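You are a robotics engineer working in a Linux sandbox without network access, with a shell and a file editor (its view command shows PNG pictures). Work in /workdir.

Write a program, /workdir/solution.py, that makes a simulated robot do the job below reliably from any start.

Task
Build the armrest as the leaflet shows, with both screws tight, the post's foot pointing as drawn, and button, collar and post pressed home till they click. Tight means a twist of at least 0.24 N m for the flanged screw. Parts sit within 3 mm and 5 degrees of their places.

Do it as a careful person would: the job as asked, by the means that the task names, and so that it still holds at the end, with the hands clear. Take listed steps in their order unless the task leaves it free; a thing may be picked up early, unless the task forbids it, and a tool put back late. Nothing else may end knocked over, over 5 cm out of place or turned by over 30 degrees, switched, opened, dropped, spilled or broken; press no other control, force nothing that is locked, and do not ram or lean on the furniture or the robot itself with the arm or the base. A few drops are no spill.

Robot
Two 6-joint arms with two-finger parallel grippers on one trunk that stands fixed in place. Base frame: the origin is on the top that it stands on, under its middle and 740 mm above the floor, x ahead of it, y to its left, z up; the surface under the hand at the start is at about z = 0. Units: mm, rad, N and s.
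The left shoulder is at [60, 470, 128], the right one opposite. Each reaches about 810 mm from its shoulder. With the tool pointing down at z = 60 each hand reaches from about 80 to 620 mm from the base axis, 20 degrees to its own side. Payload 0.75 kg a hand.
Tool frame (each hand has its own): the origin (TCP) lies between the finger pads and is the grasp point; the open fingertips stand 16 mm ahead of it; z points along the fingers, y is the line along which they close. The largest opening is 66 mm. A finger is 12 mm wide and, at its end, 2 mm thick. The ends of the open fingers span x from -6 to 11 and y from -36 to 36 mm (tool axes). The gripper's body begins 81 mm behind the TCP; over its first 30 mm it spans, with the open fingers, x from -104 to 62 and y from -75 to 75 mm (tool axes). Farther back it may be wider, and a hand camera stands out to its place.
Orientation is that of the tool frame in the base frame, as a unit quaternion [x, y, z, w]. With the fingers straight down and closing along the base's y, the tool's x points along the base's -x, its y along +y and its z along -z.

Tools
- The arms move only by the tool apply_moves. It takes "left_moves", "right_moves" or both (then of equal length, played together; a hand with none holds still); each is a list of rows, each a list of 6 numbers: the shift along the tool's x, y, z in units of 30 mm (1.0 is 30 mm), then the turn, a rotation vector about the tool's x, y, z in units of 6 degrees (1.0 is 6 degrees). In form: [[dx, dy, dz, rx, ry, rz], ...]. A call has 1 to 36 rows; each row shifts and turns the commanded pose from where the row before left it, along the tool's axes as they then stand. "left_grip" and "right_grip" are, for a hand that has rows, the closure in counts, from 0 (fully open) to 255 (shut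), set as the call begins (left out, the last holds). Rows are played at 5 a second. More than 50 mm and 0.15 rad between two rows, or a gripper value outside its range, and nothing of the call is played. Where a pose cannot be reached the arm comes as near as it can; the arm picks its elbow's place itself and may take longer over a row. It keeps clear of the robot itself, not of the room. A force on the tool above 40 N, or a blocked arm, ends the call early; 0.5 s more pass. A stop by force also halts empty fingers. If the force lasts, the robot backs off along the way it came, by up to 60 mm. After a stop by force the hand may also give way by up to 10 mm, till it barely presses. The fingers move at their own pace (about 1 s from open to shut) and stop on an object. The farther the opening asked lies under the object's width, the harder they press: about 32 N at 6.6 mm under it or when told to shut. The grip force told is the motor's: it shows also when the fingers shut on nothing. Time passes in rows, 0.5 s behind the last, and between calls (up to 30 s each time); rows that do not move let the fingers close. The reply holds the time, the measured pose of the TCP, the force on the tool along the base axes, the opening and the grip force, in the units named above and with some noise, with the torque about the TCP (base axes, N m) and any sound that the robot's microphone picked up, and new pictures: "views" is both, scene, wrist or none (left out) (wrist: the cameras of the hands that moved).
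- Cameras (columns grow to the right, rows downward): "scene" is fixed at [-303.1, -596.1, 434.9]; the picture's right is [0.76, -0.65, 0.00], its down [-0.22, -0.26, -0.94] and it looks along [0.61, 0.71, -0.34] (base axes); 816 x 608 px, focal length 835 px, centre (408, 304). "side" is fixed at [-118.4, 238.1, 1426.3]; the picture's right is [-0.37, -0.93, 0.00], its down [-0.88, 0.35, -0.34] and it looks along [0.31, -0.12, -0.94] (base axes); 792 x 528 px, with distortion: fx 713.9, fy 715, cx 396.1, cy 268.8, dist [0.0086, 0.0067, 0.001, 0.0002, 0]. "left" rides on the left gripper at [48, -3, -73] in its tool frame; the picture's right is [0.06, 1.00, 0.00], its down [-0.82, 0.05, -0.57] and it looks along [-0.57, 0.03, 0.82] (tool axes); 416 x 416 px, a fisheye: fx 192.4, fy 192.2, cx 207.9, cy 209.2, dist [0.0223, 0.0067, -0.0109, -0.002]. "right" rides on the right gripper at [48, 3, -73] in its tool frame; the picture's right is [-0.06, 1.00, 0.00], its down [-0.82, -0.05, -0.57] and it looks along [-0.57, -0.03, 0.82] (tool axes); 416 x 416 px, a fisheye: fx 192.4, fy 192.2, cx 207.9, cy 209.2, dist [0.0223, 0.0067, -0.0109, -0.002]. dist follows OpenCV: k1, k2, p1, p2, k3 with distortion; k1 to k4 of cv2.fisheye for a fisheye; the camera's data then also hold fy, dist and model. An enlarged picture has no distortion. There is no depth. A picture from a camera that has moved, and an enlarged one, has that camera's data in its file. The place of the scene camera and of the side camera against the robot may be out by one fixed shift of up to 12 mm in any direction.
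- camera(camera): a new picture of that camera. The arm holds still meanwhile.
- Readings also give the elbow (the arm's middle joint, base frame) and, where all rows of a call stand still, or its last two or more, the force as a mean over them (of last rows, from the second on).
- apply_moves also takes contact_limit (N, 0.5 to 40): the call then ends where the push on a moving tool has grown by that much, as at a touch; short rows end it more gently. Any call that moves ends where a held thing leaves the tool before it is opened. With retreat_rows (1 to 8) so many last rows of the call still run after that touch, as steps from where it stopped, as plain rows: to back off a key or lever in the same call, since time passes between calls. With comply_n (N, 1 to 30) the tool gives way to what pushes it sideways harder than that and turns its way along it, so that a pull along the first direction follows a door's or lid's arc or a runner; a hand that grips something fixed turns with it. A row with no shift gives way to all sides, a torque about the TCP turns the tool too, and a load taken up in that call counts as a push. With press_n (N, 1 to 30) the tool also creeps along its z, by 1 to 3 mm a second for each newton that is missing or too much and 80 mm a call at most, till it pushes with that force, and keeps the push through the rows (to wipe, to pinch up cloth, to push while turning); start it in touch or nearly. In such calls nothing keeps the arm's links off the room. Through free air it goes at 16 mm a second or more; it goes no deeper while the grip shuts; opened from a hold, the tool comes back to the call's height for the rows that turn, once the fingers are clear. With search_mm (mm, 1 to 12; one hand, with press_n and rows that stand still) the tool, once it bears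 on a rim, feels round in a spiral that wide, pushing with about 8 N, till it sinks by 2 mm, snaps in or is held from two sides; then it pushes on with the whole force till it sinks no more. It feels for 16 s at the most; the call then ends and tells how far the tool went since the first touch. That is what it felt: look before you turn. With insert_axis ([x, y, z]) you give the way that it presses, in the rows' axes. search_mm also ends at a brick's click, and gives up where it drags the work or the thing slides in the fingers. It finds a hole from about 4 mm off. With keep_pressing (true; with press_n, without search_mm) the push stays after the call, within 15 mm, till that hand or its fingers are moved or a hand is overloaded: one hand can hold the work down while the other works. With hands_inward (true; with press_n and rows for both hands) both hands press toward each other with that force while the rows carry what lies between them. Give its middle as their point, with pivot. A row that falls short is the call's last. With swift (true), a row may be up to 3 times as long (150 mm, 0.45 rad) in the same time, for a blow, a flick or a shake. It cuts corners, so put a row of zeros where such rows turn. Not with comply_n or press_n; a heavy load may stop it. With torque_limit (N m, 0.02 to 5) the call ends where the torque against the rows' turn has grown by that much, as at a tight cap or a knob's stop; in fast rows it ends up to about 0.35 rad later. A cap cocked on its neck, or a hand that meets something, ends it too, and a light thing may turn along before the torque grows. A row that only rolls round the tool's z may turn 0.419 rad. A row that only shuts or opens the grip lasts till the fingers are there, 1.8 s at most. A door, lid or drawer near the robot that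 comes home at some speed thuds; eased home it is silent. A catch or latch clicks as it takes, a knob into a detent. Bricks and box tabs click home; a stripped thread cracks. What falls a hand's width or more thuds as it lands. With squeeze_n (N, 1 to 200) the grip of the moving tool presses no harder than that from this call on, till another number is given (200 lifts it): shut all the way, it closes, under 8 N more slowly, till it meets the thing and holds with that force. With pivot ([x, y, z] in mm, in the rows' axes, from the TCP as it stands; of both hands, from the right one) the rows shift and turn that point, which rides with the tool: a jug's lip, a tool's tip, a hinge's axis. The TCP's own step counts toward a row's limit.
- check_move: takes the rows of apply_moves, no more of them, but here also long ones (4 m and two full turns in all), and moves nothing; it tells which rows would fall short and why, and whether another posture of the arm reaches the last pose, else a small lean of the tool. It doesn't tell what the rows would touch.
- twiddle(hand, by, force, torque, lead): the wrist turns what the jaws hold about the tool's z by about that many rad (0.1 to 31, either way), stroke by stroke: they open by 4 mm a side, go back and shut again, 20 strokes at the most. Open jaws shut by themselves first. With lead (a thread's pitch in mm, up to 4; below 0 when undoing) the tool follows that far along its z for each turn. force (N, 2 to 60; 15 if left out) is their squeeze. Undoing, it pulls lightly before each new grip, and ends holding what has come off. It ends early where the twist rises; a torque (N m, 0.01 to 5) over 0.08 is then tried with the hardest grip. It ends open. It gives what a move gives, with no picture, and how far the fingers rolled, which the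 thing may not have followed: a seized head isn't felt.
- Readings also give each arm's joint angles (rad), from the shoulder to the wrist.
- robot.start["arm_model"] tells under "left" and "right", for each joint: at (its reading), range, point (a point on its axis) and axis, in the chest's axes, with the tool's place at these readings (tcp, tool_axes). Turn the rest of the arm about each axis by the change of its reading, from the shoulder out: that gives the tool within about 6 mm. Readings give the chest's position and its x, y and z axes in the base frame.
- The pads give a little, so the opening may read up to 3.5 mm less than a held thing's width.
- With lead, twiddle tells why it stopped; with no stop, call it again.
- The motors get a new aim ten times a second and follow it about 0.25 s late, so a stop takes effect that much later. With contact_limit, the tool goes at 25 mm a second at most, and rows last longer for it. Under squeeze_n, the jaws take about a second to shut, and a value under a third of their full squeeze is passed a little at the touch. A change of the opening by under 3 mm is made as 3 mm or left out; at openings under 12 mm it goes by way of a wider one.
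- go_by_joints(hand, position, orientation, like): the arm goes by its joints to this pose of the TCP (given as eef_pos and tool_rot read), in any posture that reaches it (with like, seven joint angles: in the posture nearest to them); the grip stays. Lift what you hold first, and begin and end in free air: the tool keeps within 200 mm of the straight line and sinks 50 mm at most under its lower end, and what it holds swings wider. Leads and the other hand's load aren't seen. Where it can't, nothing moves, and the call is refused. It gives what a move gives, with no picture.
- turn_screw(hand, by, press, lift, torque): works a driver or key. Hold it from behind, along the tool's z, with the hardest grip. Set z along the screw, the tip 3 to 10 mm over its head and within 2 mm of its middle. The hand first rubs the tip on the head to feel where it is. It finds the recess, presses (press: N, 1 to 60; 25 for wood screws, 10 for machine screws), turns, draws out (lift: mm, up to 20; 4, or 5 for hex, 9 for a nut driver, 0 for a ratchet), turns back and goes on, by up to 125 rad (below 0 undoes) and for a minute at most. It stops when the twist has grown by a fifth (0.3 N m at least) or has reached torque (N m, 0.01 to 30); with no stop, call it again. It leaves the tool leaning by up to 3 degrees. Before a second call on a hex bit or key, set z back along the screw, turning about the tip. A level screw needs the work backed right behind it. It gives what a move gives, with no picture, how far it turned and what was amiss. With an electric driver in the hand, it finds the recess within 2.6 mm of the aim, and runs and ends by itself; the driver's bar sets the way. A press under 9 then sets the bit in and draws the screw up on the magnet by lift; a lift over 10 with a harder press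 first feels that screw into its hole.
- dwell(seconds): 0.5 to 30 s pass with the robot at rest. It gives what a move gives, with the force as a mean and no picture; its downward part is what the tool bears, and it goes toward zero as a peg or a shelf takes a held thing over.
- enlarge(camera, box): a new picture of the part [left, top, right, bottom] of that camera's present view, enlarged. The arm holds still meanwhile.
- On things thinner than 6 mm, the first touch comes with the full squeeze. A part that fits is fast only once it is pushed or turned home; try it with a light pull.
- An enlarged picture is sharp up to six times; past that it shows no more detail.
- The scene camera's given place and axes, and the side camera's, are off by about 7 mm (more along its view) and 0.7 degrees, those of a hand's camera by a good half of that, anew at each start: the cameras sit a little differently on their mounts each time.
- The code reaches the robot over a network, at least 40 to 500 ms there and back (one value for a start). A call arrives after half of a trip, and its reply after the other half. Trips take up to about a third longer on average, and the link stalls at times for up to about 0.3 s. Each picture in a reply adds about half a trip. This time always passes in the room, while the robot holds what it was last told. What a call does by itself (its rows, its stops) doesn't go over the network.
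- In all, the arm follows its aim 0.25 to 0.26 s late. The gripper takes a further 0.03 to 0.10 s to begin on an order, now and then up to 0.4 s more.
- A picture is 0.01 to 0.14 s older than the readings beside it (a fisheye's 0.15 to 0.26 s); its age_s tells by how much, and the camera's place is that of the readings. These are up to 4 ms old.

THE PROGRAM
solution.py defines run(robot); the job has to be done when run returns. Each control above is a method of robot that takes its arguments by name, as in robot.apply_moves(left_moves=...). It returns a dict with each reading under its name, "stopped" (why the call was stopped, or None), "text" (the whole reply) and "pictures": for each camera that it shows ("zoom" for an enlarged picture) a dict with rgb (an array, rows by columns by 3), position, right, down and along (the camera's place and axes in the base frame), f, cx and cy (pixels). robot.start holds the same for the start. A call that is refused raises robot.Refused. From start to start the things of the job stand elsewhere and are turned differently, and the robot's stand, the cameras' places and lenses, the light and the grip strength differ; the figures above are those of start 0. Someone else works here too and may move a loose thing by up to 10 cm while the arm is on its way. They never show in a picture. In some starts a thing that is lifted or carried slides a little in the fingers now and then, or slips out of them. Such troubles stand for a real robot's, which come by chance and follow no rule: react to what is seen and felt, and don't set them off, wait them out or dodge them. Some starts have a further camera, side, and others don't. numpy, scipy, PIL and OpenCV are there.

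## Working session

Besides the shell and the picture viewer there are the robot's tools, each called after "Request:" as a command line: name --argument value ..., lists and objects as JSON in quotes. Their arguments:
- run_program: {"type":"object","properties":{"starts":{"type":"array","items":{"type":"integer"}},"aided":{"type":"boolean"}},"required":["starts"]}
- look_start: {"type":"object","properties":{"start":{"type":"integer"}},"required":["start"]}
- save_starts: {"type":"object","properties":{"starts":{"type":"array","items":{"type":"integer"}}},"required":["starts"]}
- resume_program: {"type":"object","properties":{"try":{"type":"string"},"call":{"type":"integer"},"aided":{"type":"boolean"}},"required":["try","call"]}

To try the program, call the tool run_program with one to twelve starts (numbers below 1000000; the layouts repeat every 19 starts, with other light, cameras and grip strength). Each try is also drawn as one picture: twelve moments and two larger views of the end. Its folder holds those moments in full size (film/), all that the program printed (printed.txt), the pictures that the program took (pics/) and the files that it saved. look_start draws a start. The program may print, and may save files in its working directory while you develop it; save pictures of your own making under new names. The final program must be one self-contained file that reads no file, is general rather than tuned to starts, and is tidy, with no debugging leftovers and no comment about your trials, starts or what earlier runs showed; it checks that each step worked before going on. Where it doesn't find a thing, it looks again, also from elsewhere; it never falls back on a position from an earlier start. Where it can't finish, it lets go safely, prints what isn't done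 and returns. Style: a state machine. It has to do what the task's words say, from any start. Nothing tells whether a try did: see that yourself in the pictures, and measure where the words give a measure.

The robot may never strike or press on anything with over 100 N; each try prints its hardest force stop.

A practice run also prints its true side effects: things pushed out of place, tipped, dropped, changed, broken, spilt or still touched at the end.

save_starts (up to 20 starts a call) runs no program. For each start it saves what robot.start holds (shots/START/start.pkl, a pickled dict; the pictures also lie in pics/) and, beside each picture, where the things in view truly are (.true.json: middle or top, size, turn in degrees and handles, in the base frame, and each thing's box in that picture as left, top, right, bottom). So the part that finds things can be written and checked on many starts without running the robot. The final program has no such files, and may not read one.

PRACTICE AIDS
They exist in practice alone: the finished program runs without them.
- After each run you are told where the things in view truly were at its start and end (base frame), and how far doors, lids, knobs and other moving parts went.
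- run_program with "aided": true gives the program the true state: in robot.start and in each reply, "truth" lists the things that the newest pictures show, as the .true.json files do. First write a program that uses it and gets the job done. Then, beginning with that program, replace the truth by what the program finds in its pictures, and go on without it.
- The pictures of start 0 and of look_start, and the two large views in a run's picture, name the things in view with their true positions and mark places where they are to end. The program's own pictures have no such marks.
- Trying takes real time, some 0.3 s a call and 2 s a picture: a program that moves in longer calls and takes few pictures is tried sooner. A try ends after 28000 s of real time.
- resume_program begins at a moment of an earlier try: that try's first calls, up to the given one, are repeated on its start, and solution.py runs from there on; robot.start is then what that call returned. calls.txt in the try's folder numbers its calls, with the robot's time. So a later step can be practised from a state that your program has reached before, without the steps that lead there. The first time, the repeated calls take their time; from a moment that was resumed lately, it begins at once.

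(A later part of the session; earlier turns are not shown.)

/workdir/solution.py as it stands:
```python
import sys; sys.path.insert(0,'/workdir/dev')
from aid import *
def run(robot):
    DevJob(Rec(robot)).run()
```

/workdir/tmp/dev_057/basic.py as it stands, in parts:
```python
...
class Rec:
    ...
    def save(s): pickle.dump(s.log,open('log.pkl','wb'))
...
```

Request:
run_program --starts '[59,67,68,70,71,72,76,78,79,80,81,82]' --aided true

```text
start 59: the program ran to its end; ended at 533 s after 324 calls; force stops 0; side effects: none; picture: runs/058_start59/film.png
truly, at the start (base frame, mm): backing plate middle [385.0, 190.0, 24.0], turned 0.0 degrees; arm sleeve middle [447.0, 333.0, 50.0], turned 39.0 degrees; button spring middle [217.0, -179.0, 13.0], turned -179.0 degrees; flanged screw middle [517.0, 106.0, 9.0], turned 122.0 degrees; flanged screw middle [246.0, -75.0, 9.0], turned 45.0 degrees; height button middle [283.0, -167.0, 11.0], turned -50.0 degrees; guide collar middle [174.0, -11.0, 9.0], turned -44.0 degrees; arm post middle [496.0, -161.0, 30.0], turned 0.0 degrees; cross screwdriver middle [360.0, -314.0, 15.0], turned 15.0 degrees; arm pad middle [395.0, -15.0, 31.0], turned -90.0 degrees; leaflet middle [679.0, 25.0, 133.0], turned -90.0 degrees
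truly, at the end (base frame, mm): backing plate middle [395.0, -14.0, 40.0], turned -90.0 degrees; arm sleeve middle [533.0, 294.0, 19.0], turned 108.0 degrees; button spring middle [217.0, -179.0, 13.0], turned -179.0 degrees; flanged screw middle [517.0, 106.0, 9.0], turned 122.0 degrees; flanged screw middle [246.0, -75.0, 9.0], turned 45.0 degrees; height button middle [283.0, -167.0, 11.0], turned -50.0 degrees; guide collar middle [174.0, -11.0, 9.0], turned -44.0 degrees; arm post middle [496.0, -161.0, 30.0], turned 0.0 degrees; cross screwdriver middle [360.0, -314.0, 15.0], turned 15.0 degrees; insulating tape middle [685.0, 465.0, 10.0], turned -90.0 degrees
setting the sleeve over the studs: the left hand was stopped: stopped in row 14 (left hand): the held thing left the tool; the commanded pose is now the measured one
setting the sleeve over the studs: no hand can take the sleeve as it lies
setting the sleeve over the studs: no hand can take the sleeve as it lies
setting the sleeve over the studs: no hand can take the sleeve as it lies
setting the sleeve over the studs: no hand can take the sleeve as it lies
setting the sleeve over the studs: no hand can take the sleeve as it lies
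setting the sleeve over the studs: no hand can take the sleeve as it lies
setting the sleeve over the studs: no hand can take the sleeve as it lies
setting the sleeve over the studs: no hand can take the sleeve as it lies
setting the sleeve over the studs: no hand can take the sleeve as it lies
setting the sleeve over the studs: no hand can take the sleeve as it lies
setting the sleeve over the studs: no hand can take the sleeve as it lies
Not done: setting the sleeve over the studs; setting the screws in; running the screws down; tightening the screws; putting the screwdriver back; setting the spring in; pressing the button home; pressing the collar home; pressing the post home; taking the hands clear

start 67: the program ran to its end; ended at 1231 s after 797 calls; force stops 0; side effects: none; picture: runs/058_start67/film.png
truly, at the start (base frame, mm): backing plate middle [385.0, 190.0, 24.0], turned 0.0 degrees; arm sleeve middle [449.0, 352.0, 50.0], turned 156.0 degrees; button spring middle [274.0, -137.0, 5.0], turned 180.0 degrees; flanged screw middle [289.0, 65.0, 9.0], turned -40.0 degrees; flanged screw middle [296.0, -73.0, 9.0], turned 71.0 degrees; height button middle [526.0, 70.0, 11.0], turned -34.0 degrees; guide collar middle [510.0, -116.0, 9.0], turned 0.0 degrees; arm post middle [198.0, -41.0, 32.0], turned -172.0 degrees; arm pad middle [395.0, -15.0, 31.0], turned -90.0 degrees; cross screwdriver middle [443.0, -296.0, 15.0], turned -9.0 degrees; leaflet middle [677.0, 17.0, 133.0], turned -89.0 degrees
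truly, at the end (base frame, mm): backing plate middle [395.0, -15.0, 40.0], turned 89.0 degrees; arm sleeve middle [396.0, -15.0, 92.0], turned -91.0 degrees; button spring middle [395.0, -68.0, 64.0], turned 152.0 degrees; flanged screw middle [396.0, 71.0, 47.0], turned 82.0 degrees; flanged screw middle [395.0, -99.0, 47.0], turned -4.0 degrees; height button middle [395.0, -68.0, 70.0], turned 14.0 degrees; guide collar middle [396.0, -15.0, 139.0], turned 89.0 degrees; arm post middle [432.0, -16.0, 129.0], turned -91.0 degrees; cross screwdriver middle [442.0, -295.0, 15.0], turned -9.0 degrees; insulating tape middle [685.0, 465.0, 10.0], turned -90.0 degrees
pressing the collar home: the collar does not go in
The armrest is built.

start 68: the program ran to its end; ended at 1720 s after 830 calls; force stops 3, the hardest at 50 N; side effects: none; picture: runs/058_start68/film.png
truly, at the start (base frame, mm): backing plate middle [385.0, 190.0, 24.0], turned 0.0 degrees; arm sleeve middle [461.0, 349.0, 50.0], turned -53.0 degrees; button spring middle [239.0, -140.0, 13.0], turned 174.0 degrees; flanged screw middle [269.0, 108.0, 9.0], turned -114.0 degrees; flanged screw middle [466.0, -77.0, 9.0], turned -71.0 degrees; height button middle [377.0, -181.0, 11.0], turned 74.0 degrees; guide collar middle [194.0, -204.0, 9.0], turned -27.0 degrees; arm post middle [573.0, -335.0, 22.0], turned -178.0 degrees; arm pad middle [395.0, -15.0, 31.0], turned -90.0 degrees; cross screwdriver middle [416.0, -344.0, 15.0], turned 6.0 degrees; leaflet middle [684.0, -8.0, 133.0], turned -84.0 degrees
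truly, at the end (base frame, mm): backing plate middle [394.0, -17.0, 40.0], turned -90.0 degrees; arm sleeve middle [398.0, 394.0, 52.0], turned 87.0 degrees; button spring middle [239.0, -140.0, 13.0], turned 174.0 degrees; flanged screw middle [269.0, 108.0, 9.0], turned -114.0 degrees; flanged screw middle [466.0, -77.0, 9.0], turned -71.0 degrees; height button middle [377.0, -181.0, 11.0], turned 74.0 degrees; guide collar middle [194.0, -204.0, 9.0], turned -27.0 degrees; arm post middle [573.0, -335.0, 22.0], turned -178.0 degrees; cross screwdriver middle [416.0, -344.0, 15.0], turned 6.0 degrees; insulating tape middle [685.0, 465.0, 10.0], turned -90.0 degrees; arm pad middle [394.0, -16.0, 31.0], turned -90.0 degrees
setting the sleeve over the studs: the sleeve has shifted too far in the fingers
freeing the left hand: the left hand was stopped: stopped in row 7 (left hand): the force on the tool passed its limit at 46 N (the readings are from after the stop); the commanded pose is now the measured one
freeing the left hand: the left hand was stopped: stopped in row 7 (left hand): the force on the tool passed its limit at 50 N (the readings are from after the stop); the commanded pose is now the measured one
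freeing the left hand: the left hand was stopped: stopped in row 7 (left hand): the force on the tool passed its limit at 48 N (the readings are from after the stop); the commanded pose is now the measured one
setting the sleeve over the studs: no hand can take the sleeve as it lies
setting the sleeve over the studs: the sleeve is nowhere to be seen
setting the sleeve over the studs: no hand can take the sleeve as it lies
setting the sleeve over the studs: no hand can take the sleeve as it lies
setting the sleeve over the studs: the sleeve is nowhere to be seen
CRASH RuntimeError: real time is up

start 70: the program ran to its end; ended at 1313 s after 761 calls; force stops 0; side effects: none; picture: runs/058_start70/film.png
truly, at the start (base frame, mm): backing plate middle [385.0, 190.0, 24.0], turned 0.0 degrees; arm sleeve middle [280.0, 327.0, 50.0], turned -25.0 degrees; button spring middle [196.0, -232.0, 13.0], turned -23.0 degrees; flanged screw middle [198.0, -82.0, 9.0], turned 35.0 degrees; flanged screw middle [526.0, 23.0, 9.0], turned 92.0 degrees; height button middle [376.0, -209.0, 11.0], turned -43.0 degrees; guide collar middle [494.0, -100.0, 9.0], turned 158.0 degrees; arm post middle [501.0, -211.0, 31.0], turned -62.0 degrees; arm pad middle [395.0, -15.0, 31.0], turned -90.0 degrees; cross screwdriver middle [284.0, -300.0, 15.0], turned 7.0 degrees; leaflet middle [679.0, 25.0, 133.0], turned -90.0 degrees
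truly, at the end (base frame, mm): backing plate middle [394.0, -15.0, 40.0], turned -91.0 degrees; arm sleeve middle [395.0, -16.0, 92.0], turned -90.0 degrees; button spring middle [394.0, -69.0, 64.0], turned 103.0 degrees; flanged screw middle [394.0, -100.0, 47.0], turned -49.0 degrees; flanged screw middle [396.0, 70.0, 47.0], turned -75.0 degrees; height button middle [394.0, -69.0, 70.0], turned -57.0 degrees; guide collar middle [395.0, -16.0, 139.0], turned -90.0 degrees; arm post middle [431.0, -16.0, 129.0], turned -90.0 degrees; cross screwdriver middle [285.0, -300.0, 15.0], turned 7.0 degrees; insulating tape middle [685.0, 465.0, 10.0], turned -90.0 degrees
The armrest is built.

start 71: the program ran to its end; ended at 1190 s after 680 calls; force stops 0; side effects: none; picture: runs/058_start71/film.png
truly, at the start (base frame, mm): backing plate middle [335.0, 240.0, 24.0], turned 0.0 degrees; arm sleeve middle [260.0, 414.0, 50.0], turned -91.0 degrees; button spring middle [180.0, 134.0, 13.0], turned 175.0 degrees; flanged screw middle [453.0, -28.0, 9.0], turned 58.0 degrees; flanged screw middle [482.0, -91.0, 9.0], turned -131.0 degrees; height button middle [144.0, 20.0, 11.0], turned 59.0 degrees; guide collar middle [469.0, 63.0, 9.0], turned 142.0 degrees; arm post middle [345.0, -182.0, 22.0], turned -10.0 degrees; arm pad middle [345.0, 35.0, 31.0], turned -90.0 degrees; cross screwdriver middle [430.0, -302.0, 15.0], turned 7.0 degrees; leaflet middle [629.0, 75.0, 133.0], turned -90.0 degrees
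truly, at the end (base frame, mm): backing plate middle [344.0, 35.0, 40.0], turned -90.0 degrees; arm sleeve middle [344.0, 35.0, 92.0], turned -90.0 degrees; button spring middle [344.0, -18.0, 64.0], turned 174.0 degrees; flanged screw middle [345.0, 120.0, 47.0], turned -97.0 degrees; flanged screw middle [345.0, -50.0, 47.0], turned -49.0 degrees; height button middle [344.0, -18.0, 70.0], turned -21.0 degrees; guide collar middle [344.0, 35.0, 139.0], turned 90.0 degrees; arm post middle [381.0, 36.0, 129.0], turned -89.0 degrees; cross screwdriver middle [435.0, -298.0, 15.0], turned 7.0 degrees; insulating tape middle [635.0, 515.0, 10.0], turned -90.0 degrees; arm pad middle [345.0, 35.0, 31.0], turned -90.0 degrees; marker pen middle [655.0, -405.0, 9.0], turned -105.0 degrees; leaflet middle [629.0, 75.0, 133.0], turned -90.0 degrees
The armrest is built.

start 72: the program ran to its end; ended at 1288 s after 793 calls; force stops 0; side effects: none; picture: runs/058_start72/film.png
truly, at the start (base frame, mm): backing plate middle [385.0, 240.0, 24.0], turned 0.0 degrees; arm sleeve middle [335.0, 400.0, 50.0], turned -145.0 degrees; button spring middle [316.0, 97.0, 5.0], turned -92.0 degrees; flanged screw middle [171.0, -90.0, 9.0], turned -101.0 degrees; flanged screw middle [412.0, -201.0, 9.0], turned 87.0 degrees; height button middle [352.0, -135.0, 11.0], turned -161.0 degrees; guide collar middle [153.0, 61.0, 9.0], turned -69.0 degrees; arm post middle [185.0, -189.0, 22.0], turned 99.0 degrees; arm pad middle [395.0, 35.0, 31.0], turned -90.0 degrees; cross screwdriver middle [379.0, -281.0, 15.0], turned 11.0 degrees; leaflet middle [639.0, -30.0, 133.0], turned -93.0 degrees
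truly, at the end (base frame, mm): backing plate middle [395.0, 35.0, 40.0], turned -91.0 degrees; arm sleeve middle [395.0, 35.0, 92.0], turned -91.0 degrees; button spring middle [394.0, -19.0, 64.0], turned 66.0 degrees; flanged screw middle [396.0, 120.0, 47.0], turned -2.0 degrees; flanged screw middle [394.0, -50.0, 47.0], turned 165.0 degrees; height button middle [394.0, -18.0, 70.0], turned -174.0 degrees; guide collar middle [395.0, 35.0, 139.0], turned -90.0 degrees; arm post middle [431.0, 34.0, 129.0], turned -90.0 degrees; cross screwdriver middle [376.0, -284.0, 15.0], turned 12.0 degrees; arm pad middle [395.0, 35.0, 31.0], turned -91.0 degrees; insulating tape middle [685.0, 515.0, 10.0], turned -90.0 degrees
The armrest is built.

start 76: the program ran to its end; ended at 1102 s after 772 calls; force stops 1, the hardest at 40 N; side effects: none; picture: runs/058_start76/film.png
truly, at the start (base frame, mm): backing plate middle [335.0, 240.0, 24.0], turned 0.0 degrees; arm sleeve middle [313.0, 434.0, 50.0], turned 164.0 degrees; button spring middle [269.0, 114.0, 13.0], turned -168.0 degrees; flanged screw middle [470.0, 62.0, 9.0], turned 33.0 degrees; flanged screw middle [369.0, -191.0, 9.0], turned -156.0 degrees; height button middle [323.0, -183.0, 11.0], turned -7.0 degrees; guide collar middle [120.0, -142.0, 9.0], turned 159.0 degrees; arm post middle [483.0, -111.0, 24.0], turned 1.0 degrees; arm pad middle [345.0, 35.0, 31.0], turned -90.0 degrees; cross screwdriver middle [435.0, -284.0, 15.0], turned -24.0 degrees; leaflet middle [629.0, 75.0, 133.0], turned -90.0 degrees
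truly, at the end (base frame, mm): backing plate middle [345.0, 36.0, 40.0], turned -90.0 degrees; arm sleeve middle [345.0, 36.0, 92.0], turned -90.0 degrees; button spring middle [346.0, -18.0, 64.0], turned -91.0 degrees; flanged screw middle [345.0, 121.0, 47.0], turned -30.0 degrees; flanged screw middle [346.0, -49.0, 47.0], turned -55.0 degrees; height button middle [345.0, -17.0, 70.0], turned -78.0 degrees; guide collar middle [345.0, 36.0, 139.0], turned 91.0 degrees; arm post middle [382.0, 36.0, 129.0], turned -89.0 degrees; cross screwdriver middle [421.0, -281.0, 15.0], turned -25.0 degrees; insulating tape middle [635.0, 515.0, 10.0], turned -90.0 degrees; arm pad middle [345.0, 36.0, 31.0], turned -90.0 degrees; marker pen middle [655.0, -405.0, 9.0], turned -105.0 degrees
setting the screws in: the left hand was stopped: stopped in row 1 (left hand): the force on the tool passed its limit at 40 N (the readings are from after the stop); the commanded pose is now the measured one
The armrest is built.

start 78: the program ran to its end; ended at 1167 s after 742 calls; force stops 0; side effects: none; picture: runs/058_start78/film.png
truly, at the start (base frame, mm): backing plate middle [385.0, 190.0, 24.0], turned 0.0 degrees; arm sleeve middle [447.0, 333.0, 50.0], turned 39.0 degrees; button spring middle [217.0, -179.0, 13.0], turned -179.0 degrees; flanged screw middle [517.0, 106.0, 9.0], turned 122.0 degrees; flanged screw middle [246.0, -75.0, 9.0], turned 45.0 degrees; height button middle [283.0, -167.0, 11.0], turned -50.0 degrees; guide collar middle [174.0, -11.0, 9.0], turned -44.0 degrees; arm post middle [496.0, -161.0, 30.0], turned 0.0 degrees; arm pad middle [395.0, -15.0, 31.0], turned -90.0 degrees; cross screwdriver middle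 [360.0, -314.0, 15.0], turned 15.0 degrees; leaflet middle [679.0, 25.0, 133.0], turned -90.0 degrees
truly, at the end (base frame, mm): backing plate middle [395.0, -14.0, 40.0], turned -90.0 degrees; arm sleeve middle [396.0, -15.0, 92.0], turned -90.0 degrees; button spring middle [396.0, -68.0, 64.0], turned -43.0 degrees; flanged screw middle [396.0, 71.0, 47.0], turned -174.0 degrees; flanged screw middle [395.0, -99.0, 47.0], turned 138.0 degrees; height button middle [396.0, -68.0, 70.0], turned -96.0 degrees; guide collar middle [396.0, -15.0, 139.0], turned -90.0 degrees; arm post middle [433.0, -15.0, 129.0], turned -90.0 degrees; cross screwdriver middle [360.0, -317.0, 15.0], turned 15.0 degrees; insulating tape middle [685.0, 465.0, 10.0], turned -90.0 degrees
laying the plate over the studs: the plate is not down in its place
The armrest is built.

start 79: the program ran to its end; ended at 1295 s after 898 calls; force stops 1, the hardest at 40 N; side effects: none; picture: runs/058_start79/film.png
truly, at the start (base frame, mm): backing plate middle [385.0, 240.0, 24.0], turned 0.0 degrees; arm sleeve middle [417.0, 375.0, 50.0], turned -14.0 degrees; button spring middle [283.0, -184.0, 13.0], turned 31.0 degrees; flanged screw middle [366.0, -143.0, 9.0], turned 36.0 degrees; flanged screw middle [238.0, -49.0, 9.0], turned 122.0 degrees; height button middle [161.0, -61.0, 11.0], turned 169.0 degrees; guide collar middle [618.0, -181.0, 9.0], turned -34.0 degrees; arm post middle [235.0, 43.0, 30.0], turned -180.0 degrees; arm pad middle [395.0, 35.0, 31.0], turned -90.0 degrees; cross screwdriver middle [293.0, -279.0, 15.0], turned -8.0 degrees; leaflet middle [649.0, 149.0, 133.0], turned -87.0 degrees
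truly, at the end (base frame, mm): backing plate middle [395.0, 34.0, 40.0], turned -90.0 degrees; arm sleeve middle [395.0, 34.0, 92.0], turned -90.0 degrees; button spring middle [394.0, -19.0, 64.0], turned 175.0 degrees; flanged screw middle [395.0, -50.0, 47.0], turned 127.0 degrees; flanged screw middle [395.0, 120.0, 47.0], turned 15.0 degrees; height button middle [395.0, -19.0, 70.0], turned 64.0 degrees; guide collar middle [395.0, 34.0, 139.0], turned 90.0 degrees; arm post middle [432.0, 34.0, 129.0], turned -90.0 degrees; cross screwdriver middle [295.0, -278.0, 15.0], turned -9.0 degrees; leaflet middle [649.0, 149.0, 133.0], turned -87.0 degrees; arm pad middle [395.0, 35.0, 31.0], turned -90.0 degrees; insulating tape middle [685.0, 515.0, 10.0], turned -90.0 degrees
setting the sleeve over the studs: the sleeve does not go in
pressing the post home: the right hand was stopped: stopped in row 22 (right hand): the held thing left the tool; the commanded pose is now the measured one
The armrest is built.

start 80: the program ran to its end; ended at 1181 s after 802 calls; force stops 0; side effects: none; picture: runs/058_start80/film.png
truly, at the start (base frame, mm): backing plate middle [285.0, 190.0, 24.0], turned 0.0 degrees; arm sleeve middle [308.0, 362.0, 50.0], turned -91.0 degrees; button spring middle [378.0, 61.0, 13.0], turned -119.0 degrees; flanged screw middle [186.0, -55.0, 21.0], turned -118.0 degrees; flanged screw middle [182.0, 285.0, 9.0], turned -163.0 degrees; height button middle [127.0, -68.0, 11.0], turned -128.0 degrees; guide collar middle [200.0, -210.0, 9.0], turned -11.0 degrees; arm post middle [383.0, -106.0, 28.0], turned 65.0 degrees; arm pad middle [295.0, -15.0, 31.0], turned -90.0 degrees; leaflet middle [579.0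, 25.0, 133.0], turned -90.0 degrees; cross screwdriver middle [229.0, -346.0, 15.0], turned -38.0 degrees
truly, at the end (base frame, mm): backing plate middle [295.0, -14.0, 40.0], turned 90.0 degrees; arm sleeve middle [295.0, -14.0, 92.0], turned -90.0 degrees; button spring middle [295.0, -67.0, 64.0], turned -90.0 degrees; flanged screw middle [295.0, -99.0, 47.0], turned -95.0 degrees; flanged screw middle [295.0, 71.0, 47.0], turned -176.0 degrees; height button middle [295.0, -67.0, 70.0], turned 140.0 degrees; guide collar middle [295.0, -14.0, 139.0], turned 90.0 degrees; arm post middle [332.0, -14.0, 129.0], turned -90.0 degrees; cross screwdriver middle [223.0, -343.0, 15.0], turned -38.0 degrees; insulating tape middle [585.0, 465.0, 10.0], turned -90.0 degrees; marker pen middle [605.0, -455.0, 9.0], turned -105.0 degrees
The armrest is built.

start 81: the program ran to its end; ended at 1373 s after 815 calls; force stops 1, the hardest at 40 N; side effects: none; picture: runs/058_start81/film.png
truly, at the start (base frame, mm): backing plate middle [385.0, 190.0, 24.0], turned 0.0 degrees; arm sleeve middle [369.0, 276.0, 50.0], turned -173.0 degrees; button spring middle [256.0, 92.0, 13.0], turned 65.0 degrees; flanged screw middle [179.0, -163.0, 9.0], turned -77.0 degrees; flanged screw middle [274.0, -255.0, 9.0], turned 138.0 degrees; height button middle [286.0, 44.0, 11.0], turned -114.0 degrees; guide collar middle [530.0, -139.0, 9.0], turned 66.0 degrees; arm post middle [530.0, -230.0, 22.0], turned 90.0 degrees; arm pad middle [395.0, -15.0, 31.0], turned -90.0 degrees; cross screwdriver middle [334.0, -333.0, 15.0], turned -12.0 degrees; leaflet middle [666.0, 50.0, 133.0], turned -86.0 degrees
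truly, at the end (base frame, mm): backing plate middle [396.0, -15.0, 40.0], turned 90.0 degrees; arm sleeve middle [396.0, -15.0, 92.0], turned -90.0 degrees; button spring middle [395.0, -68.0, 64.0], turned 89.0 degrees; flanged screw middle [396.0, 70.0, 47.0], turned 30.0 degrees; flanged screw middle [396.0, -100.0, 47.0], turned 58.0 degrees; height button middle [395.0, -68.0, 70.0], turned -88.0 degrees; guide collar middle [396.0, -15.0, 139.0], turned 89.0 degrees; arm post middle [432.0, -15.0, 129.0], turned -91.0 degrees; cross screwdriver middle [332.0, -334.0, 15.0], turned -13.0 degrees; insulating tape middle [685.0, 465.0, 10.0], turned -90.0 degrees
pressing the collar home: the collar does not go in
The armrest is built.

start 82: the program ran to its end; ended at 1046 s after 716 calls; force stops 0; side effects: none; picture: runs/058_start82/film.png
truly, at the start (base frame, mm): backing plate middle [385.0, 190.0, 24.0], turned 0.0 degrees; arm sleeve middle [466.0, 344.0, 50.0], turned 16.0 degrees; button spring middle [536.0, -183.0, 13.0], turned -151.0 degrees; flanged screw middle [260.0, -254.0, 9.0], turned 17.0 degrees; flanged screw middle [308.0, -79.0, 6.0], turned -98.0 degrees; height button middle [253.0, -135.0, 11.0], turned -132.0 degrees; guide collar middle [523.0, -29.0, 9.0], turned -34.0 degrees; arm post middle [450.0, -253.0, 41.0], turned -139.0 degrees; arm pad middle [395.0, -15.0, 31.0], turned -90.0 degrees; cross screwdriver middle [375.0, -325.0, 15.0], turned -1.0 degrees; leaflet middle [679.0, 25.0, 133.0], turned -90.0 degrees
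truly, at the end (base frame, mm): backing plate middle [395.0, -14.0, 40.0], turned -90.0 degrees; arm sleeve middle [395.0, -14.0, 92.0], turned -90.0 degrees; button spring middle [394.0, -67.0, 64.0], turned -16.0 degrees; flanged screw middle [394.0, -100.0, 47.0], turned -73.0 degrees; flanged screw middle [395.0, 70.0, 47.0], turned -122.0 degrees; height button middle [394.0, -67.0, 70.0], turned 77.0 degrees; guide collar middle [395.0, -14.0, 139.0], turned -90.0 degrees; arm post middle [431.0, -14.0, 129.0], turned -89.0 degrees; cross screwdriver middle [378.0, -324.0, 15.0], turned -1.0 degrees; insulating tape middle [685.0, 465.0, 10.0], turned -90.0 degrees
The armrest is built.
```

```bash
cd /workdir; cp tmp/good_057.py solution.py; grep -n "sleeve\|TROUBLE\|left the tool" runs/058_start59/log.txt | cut -c1-190 | sed -n 1,24p; echo; grep -n "sleeve\|TROUBLE\|stopped\|put \|checkpoint" runs/058_start68/log.txt | cut -c1-190 | sed -n 1,42p; python - <<'E'
from PIL import Image
a=Image.open('/workdir/runs/058_start59/film.png'); b=Image.open('/workdir/runs/058_start68/film.png')
w=Image.new('RGB',(1280,1000)); w.paste(a.crop((0,600,640,1000)),(0,600)); w.paste(b.crop((0,600,640,1000)),(640,600)); w.paste(b.crop((0,0,1280,600)),(0,0)); w.save('/workdir/tmp/v.png')
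E
```

```text
12:30 31s large  sleeve sh 0.74 n 2044 sc 1.52 moved  p [453.2 327.6 52.9] tilt 1 ERR [-0.6 -7.9 2.9] yaw 39 tilt 0 z 0.0 #3
56:102 170s pick l sleeve 31.20 20.00 1.89 45
58:107 181s inspect l sleeve sh 0.91 n 997 sc 1.77 moved [5.0 6.6 2.1 -0.1 0.1 0.1] p [458.2 334.2 52.1] tilt 0 ERR [4.4 -1.3 2.1] yaw 39 tilt 0 z 0.0 #21
64:  [119 apply_moves] stopped in row 14 (left hand): the held thing left the tool; the commanded pose is now the measured one None
65:119 TROUBLE SLEEVE m_hand.Stopped: the left hand was stopped: stopped in row 14 (left hand): the held thing left the tool; the commanded pose is now the measured one ['step', 'do_sleeve',
70:139 221s large  sleeve sh 0.89 n 1028 sc 1.65 moved  p [539.6 296.1 16.8] tilt 93 ERR [-0.1 0.0 -2.2] yaw 108 tilt 93 z -5.0 #23
71:139 TROUBLE SLEEVE m_hand.Trouble: no hand can take the sleeve as it lies ['step', 'do_sleeve', 'mount', 'set_in', 'fetch', 'rearrange']
76:157 251s large  sleeve sh 0.83 n 1108 sc 1.41 moved  p [539.0 295.2 15.0] tilt 93 ERR [-0.6 -0.9 -4.0] yaw 108 tilt 93 z -5.0 #25
77:157 TROUBLE SLEEVE m_hand.Trouble: no hand can take the sleeve as it lies ['step', 'do_sleeve', 'mount', 'set_in', 'fetch', 'rearrange']
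82:175 281s large  sleeve sh 0.80 n 1132 sc 1.38 moved  p [539.1 295.6 15.8] tilt 94 ERR [-0.5 -0.5 -3.2] yaw 108 tilt 93 z -5.0 #27
83:175 TROUBLE SLEEVE m_hand.Trouble: no hand can take the sleeve as it lies ['step', 'do_sleeve', 'mount', 'set_in', 'fetch', 'rearrange']
88:193 311s large  sleeve sh 0.79 n 1140 sc 1.37 moved  p [539.1 295.6 15.7] tilt 94 ERR [-0.5 -0.5 -3.3] yaw 108 tilt 93 z -5.0 #29
89:193 TROUBLE SLEEVE m_hand.Trouble: no hand can take the sleeve as it lies ['step', 'do_sleeve', 'mount', 'set_in', 'fetch', 'rearrange']
94:211 341s large  sleeve sh 0.78 n 1042 sc 1.36 moved  p [539.1 295.4 15.4] tilt 93 ERR [-0.5 -0.7 -3.6] yaw 108 tilt 93 z -5.0 #31
95:211 TROUBLE SLEEVE m_hand.Trouble: no hand can take the sleeve as it lies ['step', 'do_sleeve', 'mount', 'set_in', 'fetch', 'rearrange']
100:229 371s large  sleeve sh 0.82 n 1100 sc 1.40 moved  p [539.1 295.4 15.2] tilt 94 ERR [-0.6 -0.7 -3.8] yaw 108 tilt 93 z -5.0 #33
101:229 TROUBLE SLEEVE m_hand.Trouble: no hand can take the sleeve as it lies ['step', 'do_sleeve', 'mount', 'set_in', 'fetch', 'rearrange']
106:247 400s large  sleeve sh 0.81 n 1205 sc 1.39 moved  p [539.2 295.6 16.0] tilt 94 ERR [-0.5 -0.4 -3.0] yaw 108 tilt 93 z -5.0 #35
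107:247 TROUBLE SLEEVE m_hand.Trouble: no hand can take the sleeve as it lies ['step', 'do_sleeve', 'mount', 'set_in', 'fetch', 'rearrange']
112:265 430s large  sleeve sh 0.81 n 1083 sc 1.39 moved  p [539.1 295.4 15.3] tilt 94 ERR [-0.5 -0.7 -3.7] yaw 108 tilt 93 z -5.0 #37
113:265 TROUBLE SLEEVE m_hand.Trouble: no hand can take the sleeve as it lies ['step', 'do_sleeve', 'mount', 'set_in', 'fetch', 'rearrange']
118:283 459s large  sleeve sh 0.78 n 1163 sc 1.36 moved  p [539.1 295.5 15.6] tilt 94 ERR [-0.5 -0.5 -3.4] yaw 108 tilt 93 z -5.0 #39
119:283 TROUBLE SLEEVE m_hand.Trouble: no hand can take the sleeve as it lies ['step', 'do_sleeve', 'mount', 'set_in', 'fetch', 'rearrange']
124:301 488s large  sleeve sh 0.81 n 1214 sc 1.39 moved  p [539.2 295.5 15.7] tilt 94 ERR [-0.5 -0.6 -3.3] yaw 108 tilt 93 z -5.0 #41

12:30 36s large  sleeve sh 0.83 n 2666 sc 1.72 moved  p [470.7 348.2 50.9] tilt 1 ERR [-0.06 0.37 0.92] yaw -53 tilt 0 z 0.0 #3
31:checkpoint 65 ARRANGE real 277 cpu 42
33:checkpoint 65 PLATE real 332 cpu 54
52:checkpoint 106 SLEEVE real 426 cpu 59
55:113 197s pick l sleeve 31.20 20.00 2.54 45
57:118 210s inspect l sleeve sh 0.91 n 1080 sc 1.78 moved [-0.75 -0.75 -0.05 0.00 0.34 0.30] p [470.0 347.5 49.9] tilt 0 ERR [-0.80 -0.38 -0.05] yaw -53 tilt 0 z 0.0 #22
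65:131 226s hold l sleeve sh 0.80 n 266 sc 0.00 moved [0.3 4.0 -23.5 4.5 -0.3 0.9] p [413.6 0.0 102.8] tilt 6 ERR [-0.56 0.11 0.76] yaw -88 tilt 6 z 42.0 #24
67:138 236s hold l sleeve sh 0.75 n 211 sc 0.00 moved [1.6 8.4 0.9 12.5 -1.6 1.6] p [409.7 -6.1 111.6] tilt 12 ERR [0.47 -1.09 1.61] yaw -87 tilt 11 z 42.0 #26
71:150 250s hold l sleeve sh 0.73 n 189 sc 0.00 moved [2.5 9.9 4.8 12.4 -6.9 0.6] p [407.2 -7.4 113.5] tilt 14 ERR [-1.04 -1.33 1.49] yaw -89 tilt 13 z 42.0 #28
74:161 264s hold l sleeve sh 0.92 n 255 sc 0.00 moved [0.9 11.0 0.0 12.1 2.6 -4.7] p [406.9 -7.0 111.1] tilt 12 ERR [-0.30 0.05 0.08] yaw -94 tilt 12 z 41.0 #30
77:172 276s hold l sleeve sh 0.62 n 130 sc 0.00 moved [-2.0 10.1 -2.2 15.9 5.6 -0.7] p [403.2 -8.2 108.7] tilt 16 ERR [1.0 -1.1 -4.3] yaw -91 tilt 13 z 42.0 #32
81:181 289s hold l sleeve sh 0.37 n 90 sc 0.00 moved [-0.6 -1.6 0.1 2.4 0.8 -2.1] p [401.7 -19.3 104.1] tilt 2 ERR [1.5 -14.2 -4.9] yaw -91 tilt 10 z 42.0 #34
85:192 304s hold l sleeve sh 0.55 n 99 sc 0.00 moved [-0.8 8.5 1.2 7.3 1.2 0.7] p [401.7 -6.8 106.9] tilt 7 ERR [1.5 -4.7 -3.1] yaw -89 tilt 6 z 50.0 #36
88:204 318s hold l sleeve sh 0.54 n 71 sc 0.00 moved [-0.4 2.5 0.0 2.4 0.3 -0.0] p [403.6 -15.8 105.8] tilt 3 ERR [1.4 -3.8 -2.2] yaw -89 tilt 3 z 57.0 #38
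89:204 TROUBLE SLEEVE m_hand.Trouble: the sleeve has shifted too far in the fingers ['step', 'do_sleeve', 'mount', 'set_in', 'enter', 'study']
91:210 330s hold l sleeve sh 0.92 n 596 sc 0.00 moved [-1.6 0.2 15.3 11.5 6.7 -1.9] p [445.2 380.1 107.2] tilt 81 ERR [0.41 -0.82 0.18] yaw -52 tilt 80 z 0.0 #39
92:  [211 apply_moves] stopped in row 7 (left hand): the force on the tool passed its limit at 46 N (the readings are from after the stop); the commanded pose is now the measured one None
94:218 342s hold l sleeve sh 0.87 n 542 sc 0.00 moved [-0.45 -0.21 -0.14 0.02 0.85 0.55] p [443.7 380.3 106.3] tilt 83 ERR [-0.15 -0.59 0.35] yaw -55 tilt 82 z 0.0 #40
95:  [219 apply_moves] stopped in row 7 (left hand): the force on the tool passed its limit at 50 N (the readings are from after the stop); the commanded pose is now the measured one None
97:226 352s hold l sleeve sh 0.87 n 538 sc 0.00 moved [-0.10 -0.08 0.03 0.21 0.30 0.15] p [444.2 381.0 106.3] tilt 83 ERR [0.41 -0.87 0.30] yaw -60 tilt 82 z 0.0 #41
98:  [227 apply_moves] stopped in row 7 (left hand): the force on the tool passed its limit at 48 N (the readings are from after the stop); the commanded pose is now the measured one None
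103:264 411s large  sleeve sh 0.32 n 529 sc 0.96 moved  p [401.4 406.1 61.9] tilt 1 ERR [-7.4 -1.9 10.9] yaw 95 tilt 129 z -58.0 #43
108:282 446s large  sleeve sh 0.40 n 1453 sc 1.07 moved  p [404.5 399.1 95.9] tilt 2 ERR [-4.3 -8.9 44.9] yaw 95 tilt 129 z -58.0 #44
114:304 499s large  sleeve sh 0.57 n 185 sc 1.10 moved  p [26.8 428.0 38.9] tilt 104 ERR [-382.1 20.1 -12.1] yaw 95 tilt 129 z -58.0 #45
115:304 TROUBLE SLEEVE m_hand.Trouble: no hand can take the sleeve as it lies ['step', 'do_sleeve', 'mount', 'set_in', 'fetch', 'rearrange']
122:330 558s large  sleeve sh 0.58 n 895 sc 1.17 moved  p [406.8 453.5 70.1] tilt 5 ERR [-2.1 45.5 19.1] yaw 95 tilt 129 z -58.0 #47
123:330 558s pick l sleeve 31.20 20.00 2.75 45
125:334 576s inspect l sleeve sh 0.30 n 330 sc 0.64 moved [0.4 -24.2 -0.4 0.7 0.9 -1.1] p [407.2 429.3 71.6] tilt 1 ERR [-1.6 21.4 20.6] yaw 95 tilt 129 z -58.0 #48
128:342 588s large  sleeve sh 0.26 n 369 sc 0.97 moved  p [415.3 412.3 49.1] tilt 0 ERR [6.4 4.4 -1.9] yaw 95 tilt 129 z -58.0 #49
133:360 623s large  sleeve sh 0.38 n 1207 sc 1.10 moved  p [412.9 413.3 69.4] tilt 1 ERR [4.0 5.4 18.4] yaw 95 tilt 129 z -58.0 #50
134:360 623s pick l sleeve 31.20 20.00 2.75 45
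137:364 642s inspect l sleeve sh 0.27 n 306 sc 0.98 moved [5.4 -0.9 -0.2 0.0 -1.1 4.0] p [418.3 412.4 67.8] tilt 1 ERR [9.4 4.5 16.8] yaw 95 tilt 129 z -58.0 #51
140:372 653s large  sleeve sh 0.61 n 188 sc 1.02 moved  p [716.5 209.1 69.7] tilt 98 ERR [307.7 -198.9 18.7] yaw 95 tilt 129 z -58.0 #52
145:390 686s large  sleeve sh 0.37 n 1192 sc 1.11 moved  p [408.0 401.5 100.0] tilt 5 ERR [-0.9 -6.4 49.0] yaw 95 tilt 129 z -58.0 #53
146:390 686s pick l sleeve 31.20 20.00 2.75 45
148:394 711s inspect l sleeve sh 0.33 n 422 sc 0.53 moved [4.8 0.1 0.1 -1.6 -0.4 2.2] p [412.7 401.7 100.1] tilt 2 ERR [3.9 -6.3 48.1] yaw 95 tilt 129 z -58.0 #54
151:402 723s large  sleeve sh 0.60 n 212 sc 0.99 moved  p [714.8 211.1 69.5] tilt 99 ERR [306.0 -196.8 17.5] yaw 95 tilt 129 z -58.0 #55
156:420 756s large  sleeve sh 0.39 n 1289 sc 1.10 moved  p [412.5 401.1 97.8] tilt 3 ERR [3.6 -6.8 45.8] yaw 95 tilt 129 z -58.0 #56
162:442 810s large  sleeve sh 0.54 n 115 sc 1.08 moved  p [3.8 460.2 32.5] tilt 98 ERR [-405.1 52.2 -19.5] yaw 95 tilt 129 z -58.0 #57
163:442 TROUBLE SLEEVE m_hand.Trouble: the sleeve is nowhere to be seen ['step', 'do_sleeve', 'mount', 'set_in', 'fetch']
168:460 862s large  sleeve sh 0.28 n 439 sc 1.01 moved  p [413.9 401.1 100.2] tilt 2 ERR [5.0 -6.9 48.2] yaw 95 tilt 129 z -58.0 #59
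173:478 898s large  sleeve sh 0.38 n 1260 sc 1.10 moved  p [407.4 400.4 100.5] tilt 4 ERR [-1.5 -7.6 48.5] yaw 95 tilt 129 z -58.0 #60
```

View /workdir/tmp/v.png

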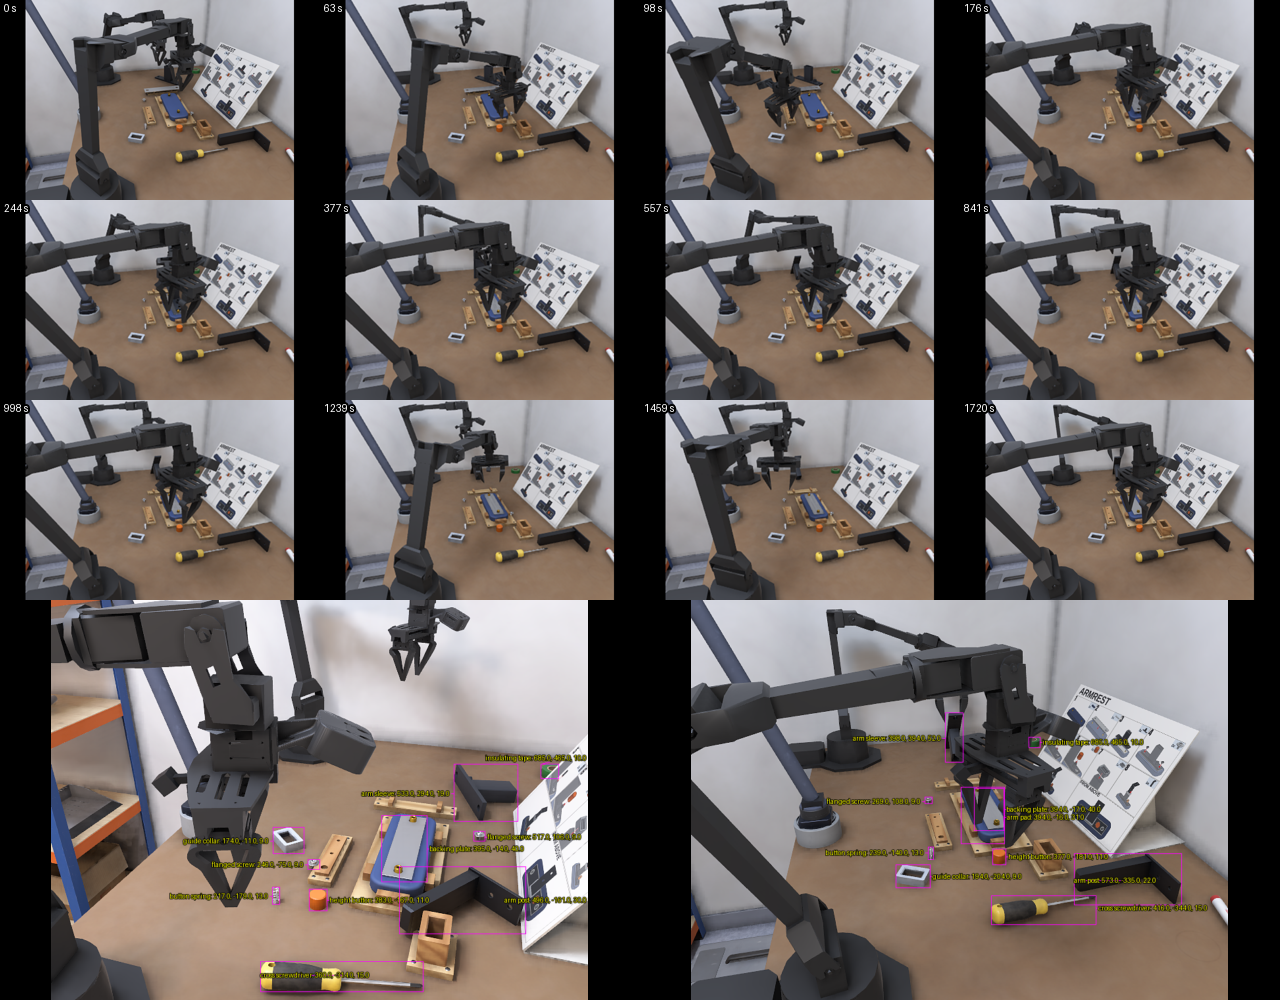

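```bash
cd /workdir && sed -n 55,100p runs/058_start68/log.txt | grep -v "refit\| jig" | cut -c1-150 | grep -v "hold l" | head -24; awk '$1>=121 && $1<=131 || $1>=199 && $1<=211' runs/058_start68/trace.txt | sed 's/da .*|ld [^|]*|//' | cut -c1-110; grep -n "def sleeve_shape" -A20 dev/m_shapes.py; sed -n 8,13p dev/m_shapes.py; python tools_montage.py tmp/v.png 2 0.6 runs/058_start68/n024_hold.jpg runs/058_start68/n026_hold.jpg runs/058_start68/n038_hold.jpg runs/058_start68/n039_hold.jpg
```

```text
113 197s pick l sleeve 31.20 20.00 2.54 45
118 210s inspect l sleeve sh 0.91 n 1080 sc 1.78 moved [-0.75 -0.75 -0.05 0.00 0.34 0.30] p [470.0 347.5 49.9] tilt 0 ERR [-0.80 -0.38 -0.05] yaw -53 
119 210s key l 0.54 13.85
120 210s key l 0.00 -38.40
122 216s at grasp l [-0.95 -0.02 -0.85] [-5.4 1.6 0.6]
124 218s closed l 30.70 32.90 31.20
125 220s leave l 19.94 1.27 39
147 249s lowered l 20.66 [1.2 19.3 17.4] [1.5 -0.9 12.7]
147 249s felt l -13.06 [1.2 19.3 17.4]
158 263s lowered l 18.99 [-5.5 9.8 7.8] [2.6 -1.7 11.0]
169 275s lowered l 18.53 [-4.9 14.8 9.6] [0.7 -2.6 10.5]
176 284s lowered l 11.36 [0.3 8.2 9.8] [1.3 -1.3 3.4]
177 287s rubbed l 10.92 [-0.4 9.0 9.8] [1.3 -0.9 2.9]
186 298s lowered l 8.79 [-2.0 3.2 7.0] [0.21 0.02 0.79]
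188 302s rubbed l 5.56 [-1.4 4.8 6.9] [0.7 1.8 -2.4]
200 316s lowered l 5.96 [-4.3 3.4 8.1] [1.2 -2.3 -2.0]
204 TROUBLE SLEEVE m_hand.Trouble: the sleeve has shifted too far in the fingers ['step', 'do_sleeve', 'mount', 'set_in', 'enter', 'study']
  [211 apply_moves] stopped in row 7 (left hand): the force on the tool passed its limit at 46 N (the readings are from after the stop); the commanded
  [219 apply_moves] stopped in row 7 (left hand): the force on the tool passed its limit at 50 N (the readings are from after the stop); the commanded
  [227 apply_moves] stopped in row 7 (left hand): the force on the tool passed its limit at 48 N (the readings are from after the stop); the commanded
121 l  5 move        [467.7 351.6 79.9] [1.8 0.0 3.1] 0.02 45.1
122 l  5 move        [469.9 346.4 65.3] [-5.4 1.6 0.6] -0.06 45.1
123 l  1 pick        [471.8 345.4 66.0] [-4.3 1.1 0.3] 0.00 30.7
124 l  1 pick        [472.0 345.3 65.9] [-1.6 0.5 2.3] -0.04 30.7
125 l  6 move        [468.5 347.2 25.5] [-1.5 0.4 -5.7] 0.05 30.7
126 l 18 drive       [414.0 -2.2 75.8] [-7.1 15.4 -1.5] 0.00 30.7
127 l  1 look        [413.6 -3.4 76.6] [-7.3 15.7 -1.6] 0.00 30.7
199 l  2 lower       [404.6 -18.4 48.4] [-4.1 1.2 5.6] 0.02 30.7
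200 l  2 lower       [404.7 -18.8 48.1] [-4.3 3.4 8.1] 0.00 30.7
201 l  1 rise        [405.0 -18.5 54.6] [3.9 -1.9 -5.3] -0.04 30.7
202 l  1 study       [405.1 -18.5 55.8] [3.3 -2.5 -5.6] -0.10 30.7
205 l  1 free        [404.0 -14.1 56.8] [2.8 -2.1 -1.7] -0.02 30.7
206 l  6 retreat     [403.2 -14.0 82.8] [-0.4 0.5 -5.3] -0.04 30.7
207 l 23 drive       [415.9 415.8 73.6] [3.3 -1.4 15.8] -0.04 30.7
208 l  1 look        [415.8 416.1 73.5] [3.0 -1.9 16.6] 0.01 30.7
211 l  8 move        [414.8 420.0 98.8] [-2.5 0.1 0.3] 0.00 30.7
88:def sleeve_shape():
89-    shape = strap_shape(1.5, FLANGE_TOP, 100, 21)
90-    shape.block(0, 0, FLANGE_TOP, TOWER_TOP, 25.6, 15.6, trim=2, inset=0.65, foot=False)
91-    shape.boxes.pop()
92-    shape.tube(FLANGE_TOP, TOWER_TOP, 25.6, 15.6, 1.5)
93-    return add_boss(shape)
94-
95-
96-def boss_shape():
97-    """The sleeve with no edges but those of its boss."""
98-    shape = Shape(0.8)
99-    shape.solid(0, 0, 0, FLANGE_TOP - 1, 100, 21)
100-    shape.solid(0, 0, 0, TOWER_TOP + 1, 27, 17)
101-    return add_boss(shape)
102-
103-
104-def screw_shape():
105-    shape = Shape(0.8)
106-    shape.drum(0, 0, 0, 12, 2.85, weight=0.5)
107-    shape.ring(0, 0, 0.3, 2.7, up=-1, weight=0.5)
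108-    shape.drum(0, 0, 12, 13, 10, weight=0)
STUD, STUD_TOP, PAD_TOP = 85.0, 50.0, 38.0
RACK, RACK_TOP, RACK_PITCH = (-125.0, -30.0), 18.0, 45.0
HOLDER, HOLDER_TOP = (70.0, -210.0), 50.0
BOARDS = ((0, 0, 65, 145), (*RACK, 20, 75), (*HOLDER, 30, 40))
LEVELS = (0.0, 11.8, RACK_TOP, 22.0, PAD_TOP, 42.0, STUD_TOP)
BOSS, BOSS_TOP, FLANGE_TOP, TOWER_TOP = 53.0, 24.0, 8.0, 100.0
```

View /workdir/tmp/v.png

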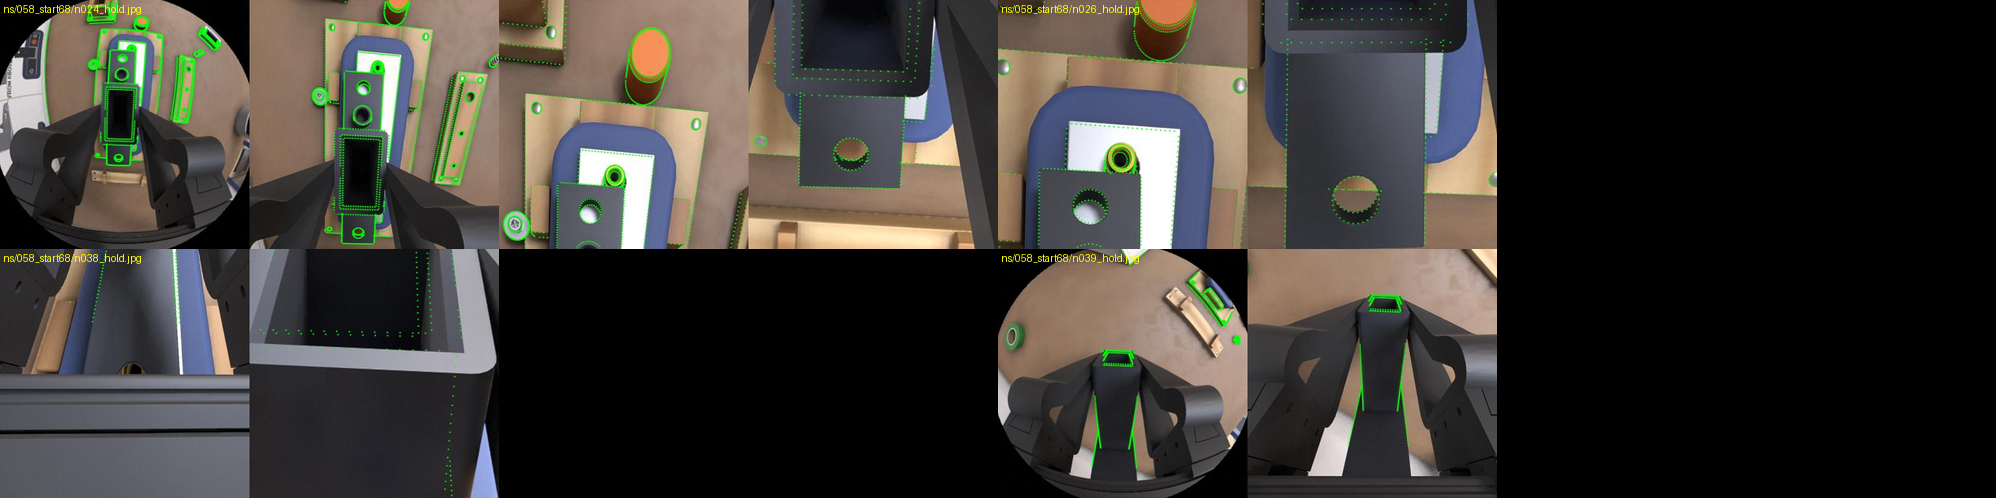

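```bash
cd /workdir && grep -n "^def propose" -A52 dev/m_find.py | cut -d- -f2- | cut -c1-150; grep -n "^def best_fit" -A14 dev/m_vision.py | cut -d- -f2-
```

```text
145:def propose(sights, kind, rest, places, yaws):
    """The likeliest poses of a thing that rests in this way on one of these places."""
    colour, points = next(iter(kind.marks.items()))
    anchor, few = points[0], {name: marks[1::3] for name, marks in kind.marks.items()}
    places = places + apply(rest, anchor)[2] * EZ
    places = places[np.argsort(-likeness(sights, {colour: np.zeros((1, 3))}, np.eye(3), places))[:1500]]
    found = []
    for yaw in [0] if kind.round and abs(rest[2, 2]) > 0.99 else yaws:
        R = about(EZ, yaw) @ rest[:3, :3]
        origins = places - R @ anchor
        origins = origins[np.argsort(-likeness(sights, few, R, origins))[:150]]
        scores = likeness(sights, kind.marks, R, origins)
        top = origins[scores.argmax()]
        alike = (scores > scores.max() - 0.02) & (np.linalg.norm((origins - top) * (1, 1, 50), axis=1) < 0.3 * kind.radius + 3)
        found.append((scores.max(), pose(origins[alike].mean(0), R)))
    kept = []
    for score, T in sorted(found, key=lambda option: -option[0]):
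        if score > 0.35 and all(apart(T @ twin, other)[1] > 18 for other in kept for twin in kind.twins[:1 if kind.round else 4]):
            kept.append(T)
    return kept[:6]


def scored(sights, kind, fit):
    """The fit with its score, up to 2: the share of its edges that were found, and how its colour agrees."""
    fit.score = fit.share * min(1, fit.count / 40) + agreement(sights, kind, fit.T)
    return fit


def recognise(sights, kind, places, screens, yaws=range(0, 360, 10)):
    """For each way that a thing can rest, the pose that suits the pictures best, with its score."""
    views, fits = [sight.view for sight in sights], []
    prior = spread((8, 8, 2 * kind.lean - 1.5), (kind.lean, kind.lean, 10))
    for rest in kind.rests:
        options = [(agreement(sights, kind, T), T) for T in propose(sights, kind, rest, places, yaws)]
        options = [T for value, T in sorted(options, key=lambda option: -option[0])[:3] if value > 0.2]
        tried = [fit_shape(views, kind.shape, T, prior, screens, (9, 6, 4, 2.5)) for T in options]
        fits.append(max((scored(sights, kind, fit) for fit in tried), key=lambda fit: fit.score, default=Fit(rest)))
    return fits


def footings(shape, T, middle, half, step):
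    """Places round a point where a small part could rest: on the bench, or on top of a fixed shape."""
    span = np.arange(-half, half + 1, step)
    grid = level_grid(middle[0] + span, middle[1] + span, 0)
    eye = middle + 1e5 * EZ
    rays = (grid.reshape(-1, 3) - eye) @ T[:3, :3]
    tops = np.maximum(eye[2] * (1 - shape.entry(apply(inv(T), eye), rays, 0)), 0).round().reshape(grid.shape[:2])
    size = int(20 / step) | 1
    return np.concatenate([grid[ndimage.maximum_filter(tops == top, size)] + top * EZ for top in np.unique(tops)])
360:def best_fit(views, shape, centre, prior, others):
    """The pose within the prior that suits the pictures best."""
    def merit(fit):
        error = gap(fit.T, centre)
        return fit.share - 0.2 * fit.rms - 0.004 * error @ prior @ error

    fits = [fit_shape(views, shape, T, prior, others, (5, 3, 2), centre) for T in scatter(views, shape, centre, prior, others)]
    return max(fits + [fit_shape(views, shape, centre, prior, others, (10, 6, 3, 2))], key=merit)


def direction_bins(normals):
    return np.round(np.arctan2(normals[:, 1], normals[:, 0]) / (math.pi / 8)).astype(int) % 8


def shift_scores(view, u, n, weight, reach, blur=1.5):
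```

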